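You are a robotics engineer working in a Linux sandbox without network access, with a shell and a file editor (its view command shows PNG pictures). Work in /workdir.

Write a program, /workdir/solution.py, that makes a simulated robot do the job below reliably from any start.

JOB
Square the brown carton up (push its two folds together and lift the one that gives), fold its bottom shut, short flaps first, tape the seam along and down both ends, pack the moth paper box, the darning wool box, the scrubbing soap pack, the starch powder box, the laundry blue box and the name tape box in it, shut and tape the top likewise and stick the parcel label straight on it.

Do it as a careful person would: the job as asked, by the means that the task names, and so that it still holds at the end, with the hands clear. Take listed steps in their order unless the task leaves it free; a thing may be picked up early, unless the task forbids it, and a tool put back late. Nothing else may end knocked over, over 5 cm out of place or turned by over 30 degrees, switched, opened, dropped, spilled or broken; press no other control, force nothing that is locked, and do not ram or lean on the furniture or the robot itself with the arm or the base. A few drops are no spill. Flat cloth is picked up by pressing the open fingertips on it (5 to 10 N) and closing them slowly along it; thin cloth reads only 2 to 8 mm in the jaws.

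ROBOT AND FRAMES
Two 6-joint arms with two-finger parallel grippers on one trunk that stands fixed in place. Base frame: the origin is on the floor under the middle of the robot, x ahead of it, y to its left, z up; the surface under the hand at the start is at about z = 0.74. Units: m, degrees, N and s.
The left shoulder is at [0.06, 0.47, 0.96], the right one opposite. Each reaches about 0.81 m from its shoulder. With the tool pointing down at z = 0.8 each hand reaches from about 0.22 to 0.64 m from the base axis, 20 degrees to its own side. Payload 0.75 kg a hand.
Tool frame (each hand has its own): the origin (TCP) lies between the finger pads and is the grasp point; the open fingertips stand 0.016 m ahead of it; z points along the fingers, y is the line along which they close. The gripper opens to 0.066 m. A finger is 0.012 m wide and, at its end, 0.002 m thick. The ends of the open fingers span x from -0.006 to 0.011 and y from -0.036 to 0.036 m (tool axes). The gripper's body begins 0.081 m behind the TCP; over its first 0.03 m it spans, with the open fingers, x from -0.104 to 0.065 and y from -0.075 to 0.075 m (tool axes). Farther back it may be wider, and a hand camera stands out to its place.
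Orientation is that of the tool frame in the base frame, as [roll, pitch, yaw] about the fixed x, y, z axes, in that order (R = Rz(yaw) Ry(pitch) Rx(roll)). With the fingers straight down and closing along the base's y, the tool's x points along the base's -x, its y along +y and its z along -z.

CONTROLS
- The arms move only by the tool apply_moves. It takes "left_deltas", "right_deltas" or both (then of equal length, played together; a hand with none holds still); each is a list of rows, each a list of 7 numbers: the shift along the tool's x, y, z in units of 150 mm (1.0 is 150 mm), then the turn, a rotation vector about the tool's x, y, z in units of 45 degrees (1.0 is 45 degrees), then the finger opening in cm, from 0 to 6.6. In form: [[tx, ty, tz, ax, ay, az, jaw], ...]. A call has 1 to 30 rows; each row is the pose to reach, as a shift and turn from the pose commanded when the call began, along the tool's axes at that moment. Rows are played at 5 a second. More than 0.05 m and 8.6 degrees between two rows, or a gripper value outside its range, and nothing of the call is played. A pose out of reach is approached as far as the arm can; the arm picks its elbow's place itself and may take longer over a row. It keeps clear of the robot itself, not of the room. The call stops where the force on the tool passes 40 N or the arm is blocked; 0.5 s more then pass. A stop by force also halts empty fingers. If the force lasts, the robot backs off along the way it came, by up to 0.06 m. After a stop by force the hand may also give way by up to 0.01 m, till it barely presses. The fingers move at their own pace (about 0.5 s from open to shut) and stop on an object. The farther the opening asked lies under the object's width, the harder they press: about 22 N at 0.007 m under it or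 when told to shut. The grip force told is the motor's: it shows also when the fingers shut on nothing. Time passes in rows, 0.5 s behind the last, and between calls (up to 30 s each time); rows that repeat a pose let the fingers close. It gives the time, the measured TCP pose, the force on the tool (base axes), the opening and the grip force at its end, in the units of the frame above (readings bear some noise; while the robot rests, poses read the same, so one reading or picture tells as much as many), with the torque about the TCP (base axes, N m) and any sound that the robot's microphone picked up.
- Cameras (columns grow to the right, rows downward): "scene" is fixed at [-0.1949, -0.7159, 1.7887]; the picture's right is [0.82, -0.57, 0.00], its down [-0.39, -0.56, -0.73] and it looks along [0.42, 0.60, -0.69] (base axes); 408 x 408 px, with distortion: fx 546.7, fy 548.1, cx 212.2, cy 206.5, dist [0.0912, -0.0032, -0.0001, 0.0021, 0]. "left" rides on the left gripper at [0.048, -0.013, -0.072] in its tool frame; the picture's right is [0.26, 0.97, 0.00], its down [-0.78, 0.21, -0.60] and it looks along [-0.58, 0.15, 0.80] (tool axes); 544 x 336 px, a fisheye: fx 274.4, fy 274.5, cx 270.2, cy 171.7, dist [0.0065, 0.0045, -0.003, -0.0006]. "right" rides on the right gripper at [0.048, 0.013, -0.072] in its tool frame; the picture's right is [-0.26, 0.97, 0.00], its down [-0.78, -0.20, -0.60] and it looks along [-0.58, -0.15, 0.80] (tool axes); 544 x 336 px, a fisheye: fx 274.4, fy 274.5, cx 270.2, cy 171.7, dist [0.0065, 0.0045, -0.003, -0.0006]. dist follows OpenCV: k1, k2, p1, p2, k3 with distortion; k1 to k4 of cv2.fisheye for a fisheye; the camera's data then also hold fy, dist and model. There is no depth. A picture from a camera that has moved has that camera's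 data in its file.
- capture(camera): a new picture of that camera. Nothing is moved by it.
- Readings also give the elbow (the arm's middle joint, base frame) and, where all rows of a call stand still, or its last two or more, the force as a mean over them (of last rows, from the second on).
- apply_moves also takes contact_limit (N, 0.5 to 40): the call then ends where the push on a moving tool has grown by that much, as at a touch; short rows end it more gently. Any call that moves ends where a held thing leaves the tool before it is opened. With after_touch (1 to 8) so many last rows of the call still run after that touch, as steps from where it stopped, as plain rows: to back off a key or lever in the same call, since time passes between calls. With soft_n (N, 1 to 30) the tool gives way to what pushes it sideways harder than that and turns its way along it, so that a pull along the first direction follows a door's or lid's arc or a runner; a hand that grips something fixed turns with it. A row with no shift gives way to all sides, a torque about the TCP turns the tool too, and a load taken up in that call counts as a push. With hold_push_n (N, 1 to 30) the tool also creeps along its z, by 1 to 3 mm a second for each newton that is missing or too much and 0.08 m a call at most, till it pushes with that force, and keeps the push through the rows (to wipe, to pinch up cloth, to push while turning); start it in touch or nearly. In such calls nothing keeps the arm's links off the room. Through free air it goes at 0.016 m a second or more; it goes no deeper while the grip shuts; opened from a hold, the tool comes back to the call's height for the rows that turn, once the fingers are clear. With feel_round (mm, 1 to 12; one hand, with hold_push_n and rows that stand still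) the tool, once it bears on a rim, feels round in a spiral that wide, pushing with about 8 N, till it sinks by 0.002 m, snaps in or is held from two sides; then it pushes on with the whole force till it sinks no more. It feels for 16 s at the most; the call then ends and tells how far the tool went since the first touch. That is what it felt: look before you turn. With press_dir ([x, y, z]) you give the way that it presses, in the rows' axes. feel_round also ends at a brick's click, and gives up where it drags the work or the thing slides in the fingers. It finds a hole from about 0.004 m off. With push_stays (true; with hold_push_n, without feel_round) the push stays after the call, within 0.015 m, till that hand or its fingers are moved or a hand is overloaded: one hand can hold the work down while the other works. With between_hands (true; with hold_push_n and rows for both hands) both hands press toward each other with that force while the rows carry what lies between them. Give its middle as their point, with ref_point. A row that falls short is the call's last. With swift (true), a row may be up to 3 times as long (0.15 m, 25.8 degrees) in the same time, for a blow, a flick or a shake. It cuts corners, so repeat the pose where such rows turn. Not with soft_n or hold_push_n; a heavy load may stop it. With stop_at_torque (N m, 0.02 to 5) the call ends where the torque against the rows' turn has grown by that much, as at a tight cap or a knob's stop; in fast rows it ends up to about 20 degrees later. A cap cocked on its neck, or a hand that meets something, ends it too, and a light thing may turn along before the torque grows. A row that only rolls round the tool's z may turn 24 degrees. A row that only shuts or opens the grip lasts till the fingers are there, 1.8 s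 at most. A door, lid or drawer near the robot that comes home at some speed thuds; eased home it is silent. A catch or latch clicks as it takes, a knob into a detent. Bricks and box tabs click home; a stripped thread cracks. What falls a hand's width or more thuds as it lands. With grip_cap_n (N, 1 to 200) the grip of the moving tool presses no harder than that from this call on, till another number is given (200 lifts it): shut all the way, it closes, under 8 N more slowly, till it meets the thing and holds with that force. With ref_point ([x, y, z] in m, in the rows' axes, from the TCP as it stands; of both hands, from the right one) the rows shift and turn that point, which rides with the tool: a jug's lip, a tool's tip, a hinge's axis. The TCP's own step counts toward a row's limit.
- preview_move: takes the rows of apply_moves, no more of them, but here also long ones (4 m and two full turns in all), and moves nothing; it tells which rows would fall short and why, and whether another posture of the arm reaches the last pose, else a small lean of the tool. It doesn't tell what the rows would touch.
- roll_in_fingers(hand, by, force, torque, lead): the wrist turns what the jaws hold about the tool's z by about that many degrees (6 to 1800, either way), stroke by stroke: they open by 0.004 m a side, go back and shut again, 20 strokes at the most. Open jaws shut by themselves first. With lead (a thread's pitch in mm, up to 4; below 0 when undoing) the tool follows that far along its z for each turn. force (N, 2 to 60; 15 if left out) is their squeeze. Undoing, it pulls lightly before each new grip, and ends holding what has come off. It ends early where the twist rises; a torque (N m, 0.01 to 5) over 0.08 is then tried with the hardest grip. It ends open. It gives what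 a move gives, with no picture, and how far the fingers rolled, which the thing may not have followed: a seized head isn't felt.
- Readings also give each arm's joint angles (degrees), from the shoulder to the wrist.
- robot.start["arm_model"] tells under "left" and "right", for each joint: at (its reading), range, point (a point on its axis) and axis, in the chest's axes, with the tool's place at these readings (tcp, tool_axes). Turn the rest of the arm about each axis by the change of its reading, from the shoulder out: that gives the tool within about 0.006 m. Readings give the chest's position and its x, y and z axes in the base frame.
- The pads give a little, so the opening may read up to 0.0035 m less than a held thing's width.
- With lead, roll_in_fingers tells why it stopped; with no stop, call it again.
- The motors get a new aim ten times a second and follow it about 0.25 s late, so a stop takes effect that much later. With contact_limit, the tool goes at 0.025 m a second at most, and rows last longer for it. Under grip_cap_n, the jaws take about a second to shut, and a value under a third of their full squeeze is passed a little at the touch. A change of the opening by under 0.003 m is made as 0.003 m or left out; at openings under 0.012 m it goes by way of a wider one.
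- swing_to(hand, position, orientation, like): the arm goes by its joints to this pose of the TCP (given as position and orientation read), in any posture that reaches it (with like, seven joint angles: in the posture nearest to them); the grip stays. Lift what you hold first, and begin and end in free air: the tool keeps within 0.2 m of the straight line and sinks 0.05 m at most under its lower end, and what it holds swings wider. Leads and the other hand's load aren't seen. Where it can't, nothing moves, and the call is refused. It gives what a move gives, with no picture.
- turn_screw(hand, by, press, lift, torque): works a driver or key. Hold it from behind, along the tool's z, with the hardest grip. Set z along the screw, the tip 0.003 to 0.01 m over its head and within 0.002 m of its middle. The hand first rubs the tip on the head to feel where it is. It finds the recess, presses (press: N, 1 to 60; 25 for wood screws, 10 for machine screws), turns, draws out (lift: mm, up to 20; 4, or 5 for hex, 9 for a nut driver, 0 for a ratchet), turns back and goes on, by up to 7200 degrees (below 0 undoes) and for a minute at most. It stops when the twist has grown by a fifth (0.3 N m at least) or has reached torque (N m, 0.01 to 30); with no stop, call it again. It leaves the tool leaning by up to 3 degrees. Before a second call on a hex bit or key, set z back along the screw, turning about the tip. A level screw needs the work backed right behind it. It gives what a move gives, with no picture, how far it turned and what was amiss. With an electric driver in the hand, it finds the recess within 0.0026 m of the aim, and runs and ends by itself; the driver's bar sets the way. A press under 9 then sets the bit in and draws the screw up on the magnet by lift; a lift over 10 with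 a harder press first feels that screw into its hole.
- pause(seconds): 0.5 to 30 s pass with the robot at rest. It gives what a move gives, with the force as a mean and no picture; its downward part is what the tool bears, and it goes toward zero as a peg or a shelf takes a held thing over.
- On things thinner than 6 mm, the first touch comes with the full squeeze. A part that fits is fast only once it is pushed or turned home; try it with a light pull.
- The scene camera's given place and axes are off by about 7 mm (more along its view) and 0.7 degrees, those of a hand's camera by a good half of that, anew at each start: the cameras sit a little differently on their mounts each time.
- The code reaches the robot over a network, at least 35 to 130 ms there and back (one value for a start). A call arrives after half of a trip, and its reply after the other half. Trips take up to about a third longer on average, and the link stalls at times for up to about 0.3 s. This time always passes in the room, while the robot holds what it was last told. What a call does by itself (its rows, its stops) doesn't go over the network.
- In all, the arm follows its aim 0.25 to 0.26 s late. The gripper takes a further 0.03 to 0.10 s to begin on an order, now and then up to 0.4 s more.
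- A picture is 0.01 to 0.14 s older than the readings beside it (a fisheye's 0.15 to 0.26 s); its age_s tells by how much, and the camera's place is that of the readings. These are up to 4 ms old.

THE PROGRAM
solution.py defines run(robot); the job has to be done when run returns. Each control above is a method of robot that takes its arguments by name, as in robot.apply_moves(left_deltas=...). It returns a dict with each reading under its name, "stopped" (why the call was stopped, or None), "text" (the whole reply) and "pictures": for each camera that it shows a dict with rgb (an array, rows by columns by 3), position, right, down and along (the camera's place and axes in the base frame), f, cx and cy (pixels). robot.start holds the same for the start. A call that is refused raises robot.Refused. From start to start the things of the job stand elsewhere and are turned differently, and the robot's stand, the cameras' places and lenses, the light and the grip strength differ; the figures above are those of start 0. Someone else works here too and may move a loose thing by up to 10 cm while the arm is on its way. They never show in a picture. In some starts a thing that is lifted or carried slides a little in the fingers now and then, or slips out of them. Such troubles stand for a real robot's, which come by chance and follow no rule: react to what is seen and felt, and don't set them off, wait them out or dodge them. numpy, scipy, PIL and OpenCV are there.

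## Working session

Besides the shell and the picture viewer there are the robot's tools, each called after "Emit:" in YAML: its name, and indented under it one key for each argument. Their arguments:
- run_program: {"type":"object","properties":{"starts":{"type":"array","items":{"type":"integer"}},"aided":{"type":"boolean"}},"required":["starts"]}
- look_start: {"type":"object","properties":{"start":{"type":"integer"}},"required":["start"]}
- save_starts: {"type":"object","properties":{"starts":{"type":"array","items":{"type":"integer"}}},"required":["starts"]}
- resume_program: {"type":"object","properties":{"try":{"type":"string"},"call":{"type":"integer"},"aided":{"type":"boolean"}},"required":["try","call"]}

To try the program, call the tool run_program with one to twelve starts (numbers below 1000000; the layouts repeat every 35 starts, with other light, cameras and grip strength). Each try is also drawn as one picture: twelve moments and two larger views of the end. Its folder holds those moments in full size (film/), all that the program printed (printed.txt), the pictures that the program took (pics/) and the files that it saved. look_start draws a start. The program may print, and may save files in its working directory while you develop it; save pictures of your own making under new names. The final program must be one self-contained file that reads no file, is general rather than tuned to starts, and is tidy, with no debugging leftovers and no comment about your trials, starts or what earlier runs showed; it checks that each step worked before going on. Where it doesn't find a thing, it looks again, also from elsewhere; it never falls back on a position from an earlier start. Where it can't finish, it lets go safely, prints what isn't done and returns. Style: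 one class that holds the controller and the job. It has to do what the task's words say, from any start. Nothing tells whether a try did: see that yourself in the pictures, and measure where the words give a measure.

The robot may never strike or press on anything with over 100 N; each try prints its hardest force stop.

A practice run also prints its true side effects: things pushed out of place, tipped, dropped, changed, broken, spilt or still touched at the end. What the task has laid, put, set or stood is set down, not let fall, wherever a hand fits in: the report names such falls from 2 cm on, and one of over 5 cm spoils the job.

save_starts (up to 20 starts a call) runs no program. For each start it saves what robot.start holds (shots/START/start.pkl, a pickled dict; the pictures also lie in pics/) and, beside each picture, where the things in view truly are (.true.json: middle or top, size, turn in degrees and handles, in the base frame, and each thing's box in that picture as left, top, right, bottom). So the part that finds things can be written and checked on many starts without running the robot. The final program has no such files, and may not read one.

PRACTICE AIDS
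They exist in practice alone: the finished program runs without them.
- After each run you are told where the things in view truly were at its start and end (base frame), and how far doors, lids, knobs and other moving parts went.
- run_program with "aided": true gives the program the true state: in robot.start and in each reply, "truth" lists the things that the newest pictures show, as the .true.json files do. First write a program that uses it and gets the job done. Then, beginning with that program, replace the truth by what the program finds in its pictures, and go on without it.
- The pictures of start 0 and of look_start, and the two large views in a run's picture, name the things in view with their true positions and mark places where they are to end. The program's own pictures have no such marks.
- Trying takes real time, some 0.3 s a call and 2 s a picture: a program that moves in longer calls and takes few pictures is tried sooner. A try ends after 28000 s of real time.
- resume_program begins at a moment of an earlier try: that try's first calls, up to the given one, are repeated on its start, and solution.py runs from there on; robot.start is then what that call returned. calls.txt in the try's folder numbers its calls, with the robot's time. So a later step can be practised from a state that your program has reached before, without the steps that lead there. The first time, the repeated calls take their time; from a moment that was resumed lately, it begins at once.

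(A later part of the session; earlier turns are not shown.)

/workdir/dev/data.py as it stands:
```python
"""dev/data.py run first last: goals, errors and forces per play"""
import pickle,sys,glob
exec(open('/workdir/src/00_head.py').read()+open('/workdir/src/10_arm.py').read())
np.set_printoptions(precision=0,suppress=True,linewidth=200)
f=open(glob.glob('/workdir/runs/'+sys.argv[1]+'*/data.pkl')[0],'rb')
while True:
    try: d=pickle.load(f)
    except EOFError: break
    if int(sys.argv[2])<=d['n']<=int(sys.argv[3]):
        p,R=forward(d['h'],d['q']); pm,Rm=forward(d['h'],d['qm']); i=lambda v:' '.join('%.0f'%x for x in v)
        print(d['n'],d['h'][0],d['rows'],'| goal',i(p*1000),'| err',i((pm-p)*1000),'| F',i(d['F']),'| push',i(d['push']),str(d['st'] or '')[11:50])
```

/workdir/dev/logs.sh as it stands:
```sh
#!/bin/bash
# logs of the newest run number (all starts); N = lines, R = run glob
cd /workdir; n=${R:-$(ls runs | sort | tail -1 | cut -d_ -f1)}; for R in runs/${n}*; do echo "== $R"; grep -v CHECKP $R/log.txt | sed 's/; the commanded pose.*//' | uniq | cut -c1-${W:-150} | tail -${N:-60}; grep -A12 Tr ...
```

Emit:
resume_program:
  try: "082_start5"
  call: 186
  aided: true

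```text
start 5: the program ran to its end; ended at 706 s after 105 calls; force stops 0; side effects: post gun on the floor; picture: runs/096_start5/film.png
truly, at the start (base frame, m): brown carton middle [0.403, 0.074, 0.742], turned -79.0 degrees; moth paper box middle [0.477, 0.498, 0.752], turned 127.0 degrees; brown carton inside top [0.359, 0.066, 0.828], turned -79.0 degrees; darning wool box middle [0.687, 0.393, 0.755], turned 31.0 degrees; scrubbing soap pack middle [0.443, 0.347, 0.757], turned 75.0 degrees; starch powder box middle [0.604, 0.106, 0.759], turned -163.0 degrees; laundry blue box middle [0.366, 0.48, 0.755], turned -98.0 degrees; name tape box middle [0.585, 0.244, 0.753], turned 147.0 degrees; parcel label middle [0.446, -0.499, 0.815], turned -71.0 degrees; brown carton front bottom flap middle [0.311, 0.057, 0.742], turned to 0.0 degrees (shut 90.0, open 0.0); brown carton left bottom flap middle [0.308, 0.092, 0.749], turned to 0.0 degrees (shut 90.0, open 0.0); brown carton back bottom flap middle [0.342, -0.11, 0.752], turned to 0.0 degrees (shut 90.0, open 0.0); brown carton left wall middle [0.396, 0.109, 0.749], turned to 2.0 degrees (shut 90.0, open 0.0); brown carton back wall middle [0.434, -0.093, 0.752], turned to 178.0 degrees (shut 90.0, open 0.0); brown carton left top flap middle [0.485, 0.125, 0.749], turned to 0.0 degrees (shut 90.0, open 0.0); brown carton front top flap middle [0.495, 0.092, 0.742], turned to 0.0 degrees (shut 90.0, open 0.0)
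truly, at the end (base frame, m): brown carton middle [0.282, 0.041, 0.876], turned -83.0 degrees; moth paper box middle [0.477, 0.498, 0.752], turned 127.0 degrees; brown carton inside top [0.368, 0.051, 0.921], turned -83.0 degrees; darning wool box middle [0.687, 0.393, 0.755], turned 31.0 degrees; scrubbing soap pack middle [0.443, 0.347, 0.757], turned 75.0 degrees; starch powder box middle [0.324, 0.331, 0.759], turned -115.0 degrees; laundry blue box middle [0.366, 0.48, 0.755], turned -98.0 degrees; name tape box middle [0.585, 0.244, 0.753], turned 147.0 degrees; parcel label middle [0.446, -0.499, 0.815], turned -71.0 degrees; brown carton right wall middle [0.383, -0.073, 0.876], turned to 87.8 degrees (shut 90.0, open 0.0); brown carton right bottom flap middle [0.38, -0.03, 0.923], turned to 90.2 degrees (shut 90.0, open 0.0); brown carton right top flap middle [0.383, -0.072, 0.787], turned to 0.9 degrees (shut 90.0, open 0.0); brown carton back bottom flap middle [0.422, 0.051, 0.954], turned to 51.7 degrees (shut 90.0, open 0.0); brown carton back wall middle [0.455, 0.055, 0.876], turned to 92.2 degrees (shut 90.0, open 0.0); brown carton front bottom flap middle [0.317, 0.045, 0.953], turned to 53.0 degrees (shut 90.0, open 0.0); label feeder middle [0.47, -0.491, 0.777], turned -71.0 degrees
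truly, parts that move: brown carton front bottom flap turns from 90 (shut) to 0 (open) degrees: 0 at the start, 0 to 53.3 on the way, 53 at the end; brown carton left bottom flap turns from 90 (shut) to 0 (open) degrees: 0 at the start, 0 to 91.5 on the way, 91.4 at the end; brown carton back bottom flap turns from 90 (shut) to 0 (open) degrees: 0 at the start, 0 to 53.3 on the way, 51.7 at the end; brown carton left wall turns from 90 (shut) to 0 (open) degrees: 2 at the start, 2 to 87.8 on the way, 87.8 at the end; brown carton back wall turns from 90 (shut) to 0 (open) degrees: 178 at the start, 92.2 to 178 on the way, 92.2 at the end; brown carton left top flap turns from 90 (shut) to 0 (open) degrees: 0 at the start, 0 to 0 on the way, 0 at the end; brown carton front top flap turns from 90 (shut) to 0 (open) degrees: 0 at the start, 0 to 1.1 on the way, 1.1 at the end; brown carton right bottom flap turns from 90 (shut) to 0 (open) degrees: 90.5 at the start, 90.2 to 90.5 on the way, 90.2 at the end
```

```bash
cd /workdir; N=90 W=190 dev/logs.sh
```

```text
== runs/096_start5
  see 189 tape gun ok [0.572 -0.630] 15 err [-6 -6] -0 
  >> 199 heard: thud
   T dropped C[0.281 0.040 0.876] yaw-84.0 tilt90 babo=53 bawa=92 frbo=53 in[0.368 0.050 0.921] y-84 ribo=90 riwa=88
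{'name': 'red tape gun', 'centre': [0.479, -0.275, 0.769], 'size': [0.307, 0.125, 0.058], 'yaw': 66.0, 'tilt': 0, 'foot_top_z': [0.74, 0.798], 'handles': [[0.457, -0.367, 0.769]]}
  see 203 tape gun NONE
  see 205 tape gun ok [0.478 -0.277] 66 err [-1 -2] 0 
  see 207 tape gun ok [0.477 -0.279] 66 err [-2 -4] 0 
  see 223 tape gun ok [0.575 -0.631] 15 err [-5 -6] 0 
   T stowed C[0.281 0.040 0.876] yaw-84.0 tilt90 frbo=53 in[0.368 0.050 0.921] y-84 lebo=91 lewa=88
224 {'name': 'red tape gun', 'centre': [0.58, -0.625, 0.769], 'size': [0.307, 0.125, 0.058], 'yaw': 15.0, 'tilt': 0, 'foot_top_z': [0.74, 0.798], 'handles': [[0.494, -0.667, 0.769]]} [0.570 
  see 226 tape gun ok [0.574 -0.631] 15 err [-6 -6] 0 
  >> 236 heard: thud
   T dropped C[0.281 0.040 0.876] yaw-84.0 tilt90 G[0.416 -0.310 0.804] yaw90.0 tilt90 h[[0.416, -0.403, 0.825]] babo=53 frbo=53 in[0.368 0.050 0.921] y-84 lebo=91 lewa=88 ribo=90 riwa=88
{'name': 'red tape gun', 'centre': [0.416, -0.31, 0.804], 'size': [0.307, 0.125, 0.058], 'yaw': 90.0, 'tilt': 90, 'foot_top_z': [0.736, 0.872], 'handles': [[0.416, -0.403, 0.825]]}
  see 240 tape gun NONE
  see 242 tape gun NONE
  see 248 tape gun NONE
  handle 248 [0.414 -0.401 0.830] 88 ([[0.416, -0.403, 0.825]], 90.0, 90)
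  >> 262 heard: thud
  >> 263 heard: thud, thud
  see 265 tape gun NONE
  see 267 tape gun NONE
  see 269 tape gun NONE
  see 271 tape gun NONE
  see 273 tape gun NONE
  see 275 tape gun NONE
  see 277 tape gun NONE
  see 279 tape gun NONE
  see 281 tape gun NONE
  see 283 tape gun NONE
  see 285 tape gun NONE
  see 287 tape gun NONE
  see 289 tape gun NONE
  see 291 tape gun NONE
CRASH Traceback (most recent call last):
  File "solution.py", line 2168, in run
    try: trial(robot)
  File "solution.py", line 2185, in trial
    d.stow_gun(); d.snap('stowed'); print(d.n,d.T['red tape gun'],f3(d.gun_place.pose))
  File "solution.py", line 1351, in stow_gun
    handle = self.seek_gun()
  File "solution.py", line 2159, in seek_gun
    r=Packer.seek_gun(s); t=s.T.get('red tape gun')
  File "solution.py", line 1159, in seek_gun
    raise Failed("the tape gun was not found")
<run_path>.Failed: the tape gun was not found
```

```bash
cd /workdir; sed -n '245,266p' runs/096_start5/calls.txt | cut -c1-140; python3 dev/data.py 096_start5 249 264 | cut -c1-200; ls runs/096_start5/film
```

```text
245 602.1 s apply_moves
246 602.2 s capture
247 604.4 s apply_moves
248 604.5 s capture
249 611.7 s apply_moves
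250 613.0 s apply_moves
251 615.2 s apply_moves
252 617.6 s apply_moves
253 624.4 s apply_moves
254 625.6 s apply_moves
255 630.9 s apply_moves
256 637.5 s apply_moves
257 639.7 s apply_moves
258 642.1 s apply_moves
259 643.1 s apply_moves
260 644.1 s apply_moves
261 647.9 s apply_moves
262 649.3 s apply_moves
263 651.3 s apply_moves
264 654.8 s apply_moves
265 654.8 s capture
266 658.5 s apply_moves
249 r 21 | goal 413 -445 937 | err 2 0 1 | F -0 -0 1 | push 0 0 0 
250 r 3 | goal 413 -445 867 | err -1 0 0 | F 1 0 1 | push 0 0 0 
251 r 8 | goal 413 -445 827 | err -1 -1 1 | F 0 -0 1 | push 0 0 0 
252 r 8 | goal 413 -445 827 | err -1 -1 0 | F 2 -1 4 | push 0 0 0 
254 r 33 | goal 419 -265 1157 | err -1 -2 -6 | F -3 -1 -6 | push 0 0 0 
255 r 23 | goal 624 -639 1078 | err -1 -6 -3 | F -7 2 -6 | push 0 0 0 
257 r 38 | goal 361 -710 825 | err 5 5 4 | F -0 -1 1 | push 0 0 0 
258 r 9 | goal 361 -710 825 | err 5 4 2 | F -2 3 -2 | push 0 0 0 
259 r 2 | goal 361 -710 825 | err 3 2 3 | F -0 2 -1 | push 0 0 0 
260 r 2 | goal 361 -710 825 | err 1 2 1 | F 2 -3 -2 | push 0 0 0 
261 r 12 | goal 357 -711 772 | err -0 0 0 | F 0 -1 1 | push 0 0 0 row 12 (right hand): the force on the t
262 r 4 | goal 357 -711 772 | err -1 2 3 | F -1 2 12 | push 0 0 0 
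263 r 7 | goal 325 -783 833 | err -2 -2 -4 | F -2 3 1 | push 0 0 0 
264 r 13 | goal 416 -662 1026 | err 1 3 -5 | F 2 -0 -2 | push 0 0 0 
00_491s.png
01_519s.png
02_523s.png
03_523s.png
04_551s.png
05_561s.png
06_588s.png
07_624s.png
08_659s.png
09_659s.png
10_696s.png
11_706s.png
```

View /workdir/runs/096_start5/film.png

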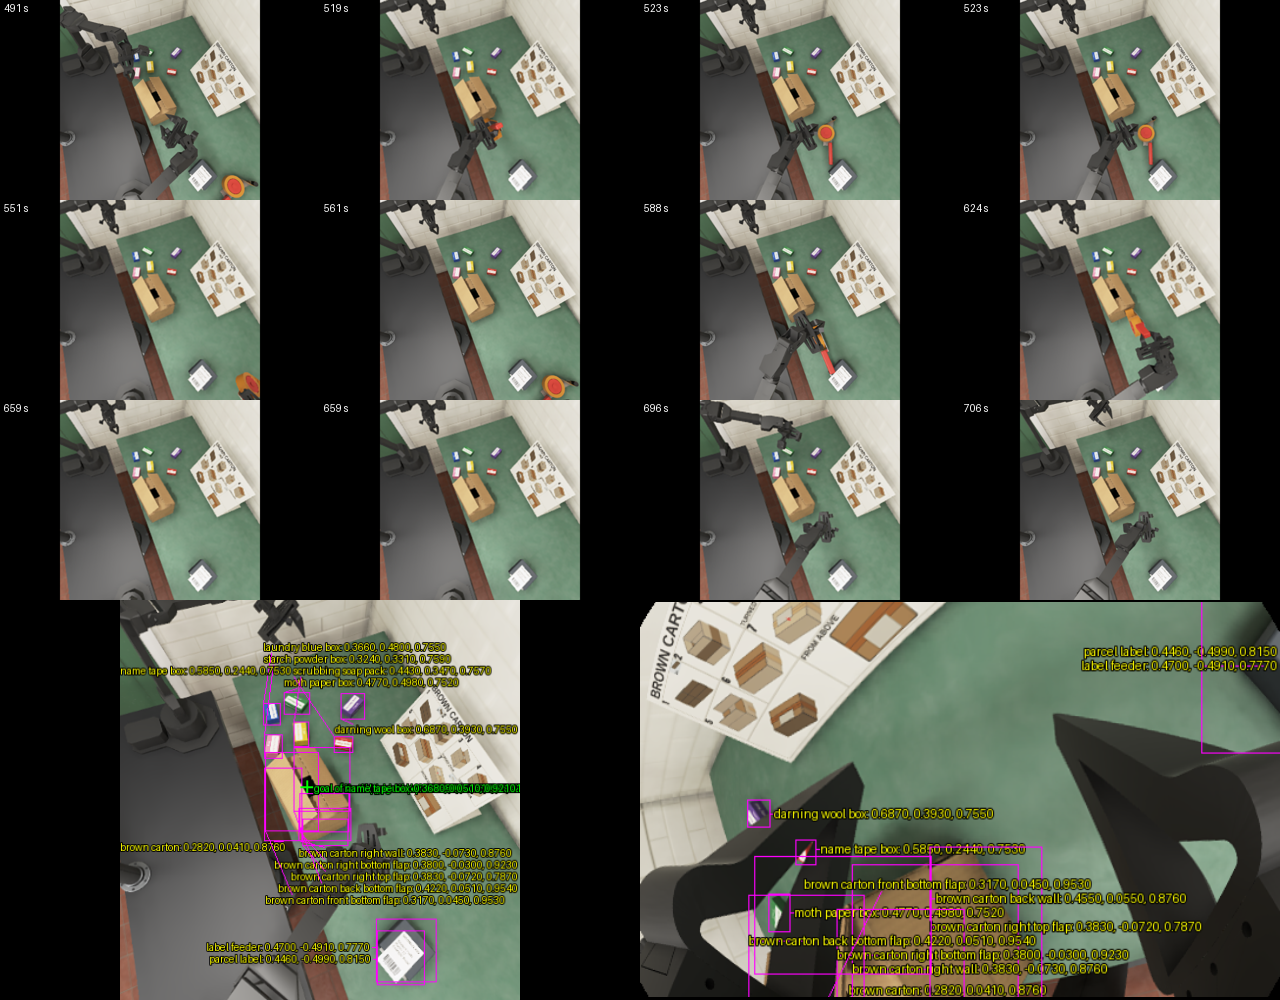

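```bash
cd /workdir; ls; wc -l src/*.py
```

```text
dev
pics
runs
shots
solution.py
src
start0
tmp
   112 src/00_head.py
   163 src/10_arm.py
   217 src/20_camera.py
   128 src/30_models.py
   148 src/35_poses.py
   252 src/40_control.py
   179 src/50_sight.py
   284 src/60_job.py
   211 src/62_square.py
   176 src/64_seal.py
   169 src/66_pack.py
     4 src/90_run.py
  2043 total
```

```bash
cd /workdir; cat src/64_seal.py
```

```text
    # ------------------------------------------------------------ flaps and tape

    def rim(self):
        """The height above the table of the long flaps' creases at the end that is up."""
        return HEIGHT + (FLAP if self.carton.attitude == INVERTED else CARD / 2)

    def upper_flaps(self):
        return self.carton.flaps[int(self.carton.attitude == UPRIGHT)]

    def flap(self, hand, long):
        """Which of the flaps that are up a hand works on."""
        left = hand == "left"
        return 2 * (left != (self.carton.attitude == UPRIGHT)) if long else 1 + 2 * left

    def bend(self, long, ways, goals, seconds):
        """Bend a flap with each hand that has a goal, hold it so that the crease sets, and let it spring back."""
        flaps = self.upper_flaps()
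        ways = {hand: self.at_carton(ways(flaps[self.flap(hand, long)], goal), hand) for hand, goal in goals.items()}
        self.travel(**{hand: there for hand, (there, _) in ways.items()})
        stopped = self.move(**{hand: there[1] for hand, (there, _) in ways.items()})
        self.settle(*ways)
        if stopped or self.move(**{hand: there[2:] for hand, (there, _) in ways.items()}, step=0.012):
            raise Failed("a flap does not give")
        self.call("pause", seconds=seconds)
        self.move(**{hand: back for hand, (_, back) in ways.items()}, step=0.015)
        for hand, goal in goals.items():
            flaps[self.flap(hand, long)] = 0.635 * (goal - 6) if goal > 0 else 0.47 * goal
        self.expect()

    def flare(self):
        """Bend the long flaps outward, so that the hand fits in between them."""
        def at(angle, force=0.0, gap=0.0):
            return long_flap_aim(self.rim(), angle, -1, force, gap)

        def ways(start, goal):
            return ([raised(at(start, gap=0.015), 0.06), at(start, gap=0.015),
                     *(at(angle, 6 * (angle != start)) for angle in np.linspace(start, goal, 7))],
                    [*map(at, np.linspace(goal + 10, -10, 6)), raised(at(-10), 0.06)])

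        self.bend(True, ways, dict.fromkeys(HANDS, -56), 1)

    def fold_short_flaps(self):
        """In the packed carton the flaps go only as far down as the items let them."""
        def at(angle, radius=0.06, force=0.0):
            return short_flap_aim(self.rim() - CARD, angle, radius, force)

        def ways(start, goal):
            return ([raised(at(start - 25, 0.07), 0.06), at(start - 25, 0.07),
                     *(at(angle, force=4.5 * (angle > start)) for angle in np.linspace(start, goal, 11))],
                    [*map(at, np.linspace(goal - 15, 0.5 * goal, 5)), at(20, 0.13)])

        self.bend(False, ways, dict(zip(HANDS, (142, 104) if self.carton.attitude == UPRIGHT else (148, 148))), 22)

    def fold_long_flaps(self, hands=HANDS):
        def at(angle, force=0.0, gap=0.0):
            return long_flap_aim(self.rim(), angle, 1, force, gap, -52 - self.carton.pose[2])

        def ways(start, goal):
            return ([raised(at(start, gap=0.018), 0.06), at(start, gap=0.018),
                     *(at(angle, 6 * (angle > start)) for angle in np.linspace(start, goal, 11))],
                    [*map(at, range(80, 29, -10)), raised(at(30), 0.06)])

        self.bend(True, ways, dict.fromkeys(hands, 90), 12)
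        self.upper_flaps()[SHORT_FLAPS] = 88

    def fold_over(self):
        """The right hand holds its short flap down, and the left one folds a long flap over it."""
        start = self.upper_flaps()[self.flap("right", False)]
        path = [holding_aim(self.rim() - CARD, angle, 4 * (angle > start)) for angle in (start - 25, start, 80, 96)]
        path = self.at_carton([raised(path[0], 0.06), *path], "right")
        self.travel(right=path)
        self.go("right", path[1])
        self.settle("right")
        self.go("right", path[2:], step=0.008)
        self.fold_long_flaps(["left"])
        self.go("right", [Aim(path[-1].p - 0.09 * path[-1].R[:, 2], push=ZERO), raised(path[0], 0.03)])

    def pin(self):
        """Press both long flaps shut with the left hand's open fingers, near the left end."""
        def at(up, force=0.0):
            return aim(vec(-0.07, 0, self.rim() + CARD / 2 + up), leaning(45), TIP, 6.6, -force * UP)

        self.travel(left=self.at_carton([at(0.085), at(0)]))
        self.settle("left")
        self.go("left", self.at_carton([at(0), at(0, 22)]), step=0.008)
        self.upper_flaps()[LONG_FLAPS] = 90
        self.expect()

    def tape_end(self):
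        """Roll tape up the right end and along the seam to past its middle, and cut it by lifting the gun."""
        seat, across = ZERO, 0

        def at(x, z, slope=105, push=ZERO):
            return self.at_carton(roller_aim(vec(x, across, self.rim() + CARD / 2 + z), slope, seat, push))

        def over():
            return [at(0.122, 0.012, push=-4 * X), at(0.122, 0.03), at(0.095, 0.03), at(0.095, 0.01, push=-5 * UP),
                    at(0.05, 0.008, 110, -5 * UP), at(-0.02, 0.008, 115, -5 * UP)]

        self.take_gun()
        self.travel(right=[at(0.17, 0.06), at(0.15, -0.048), *over()])
        seat = self.see_seat()
        if seat[1] > 0.03:
            raise Failed("the tape gun has slid in the fingers")
        self.pin()
        for across in (0.004, 0.018, -0.01, 0.032, -0.024):
            self.go("right", at(0.155, -0.05))
            self.settle("right")
            self.heard = []
            self.go("right", [at(0.14, -0.05), at(0.126, -0.05, push=-6 * X)], step=0.006)
            self.go("right", at(0.126, -0.004, push=-6 * X), step=0.005)
            if "rip" in " ".join(self.heard):
                break
            self.go("right", at(0.155, -0.004))
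        else:
            raise Failed("the tape does not take")
        self.go("right", over(), step=0.006)
        self.go("right", at(-0.02, 0.17, 115), step=0.012)
        self.go("right", at(0.2, 0.17, 110))
        self.shift("left", 0.1 * UP, push=ZERO)
        self.put_gun()

    def taped(self, hand):
        """Whether tape shows down the end of the carton on this hand's side and along that half of the seam."""
        top, pose = self.rim() + CARD / 2, self.carton.pose + (0, 0, 180 * (hand == "left"))
        wall = [(LONG / 2 + CARD, 0, top - down) for down in np.linspace(0.01, 0.035, 6)]
        seam = [(x, 0, top) for x in np.linspace(-0.005, 0.11, 16)]
        covered = [np.zeros((2, len(line)), bool) for line in (wall, seam)]
        for turned in (10, 35) if self.upper_flaps()[LONG_FLAPS].min() > 75 else ():
            view = self.look(hand, set_down([vec(0.08, 0, top)], *pose)[0], 0.3, (45, 55), (SIDE[hand] * turned,))
            for line, found in zip((wall, seam), covered):
                saturation, seen = shows(view, "saturation", set_down([np.add(line, y * Y) for y in (-0.009, 0.009, -0.055, 0.055)], *pose))
                if seen[2:].any():
                    found |= seen[:2] & (saturation[:2] > np.median(saturation[2:][seen[2:]]) + 0.1)
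            if min(found.mean() for found in covered) > 0.85:
                return True
        return False

    def tape(self):
        """Tape the seam with two strips that overlap in its middle, each from one end of the carton."""
        for _ in range(12):
            self.stow_gun()
            self.fold_flaps()
            if not self.taped("right"):
                self.attempt(self.tape_end)
            elif not self.taped("left"):
                self.spin()
            else:
                self.upper_flaps()[:] = 90
                return
        raise Failed("the tape is not all there")

    def spread_flaps(self):
        """Leave the carton at the work place with its long flaps leaning outward; gives the last views."""
        for _ in range(4):
            views = self.centre_carton()
            if self.upper_flaps()[LONG_FLAPS].max() < -12:
                return views
            self.flare()
        raise Failed("the long flaps do not stay apart")

    def fold_flaps(self):
        """Fold the flaps that are up, the short ones first."""
        for _ in range(7):
            self.centre_carton()
            short, long = self.upper_flaps()[SHORT_FLAPS], self.upper_flaps()[LONG_FLAPS]
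            if short.min() < 40:
                self.flare() if long.max() > -12 else self.fold_short_flaps()
            elif long.min() > 35:
                return
            elif self.carton.attitude == UPRIGHT and long.max() < 35:
                self.fold_over()
            else:
                self.fold_long_flaps()
        raise Failed("the flaps do not stay folded")
```

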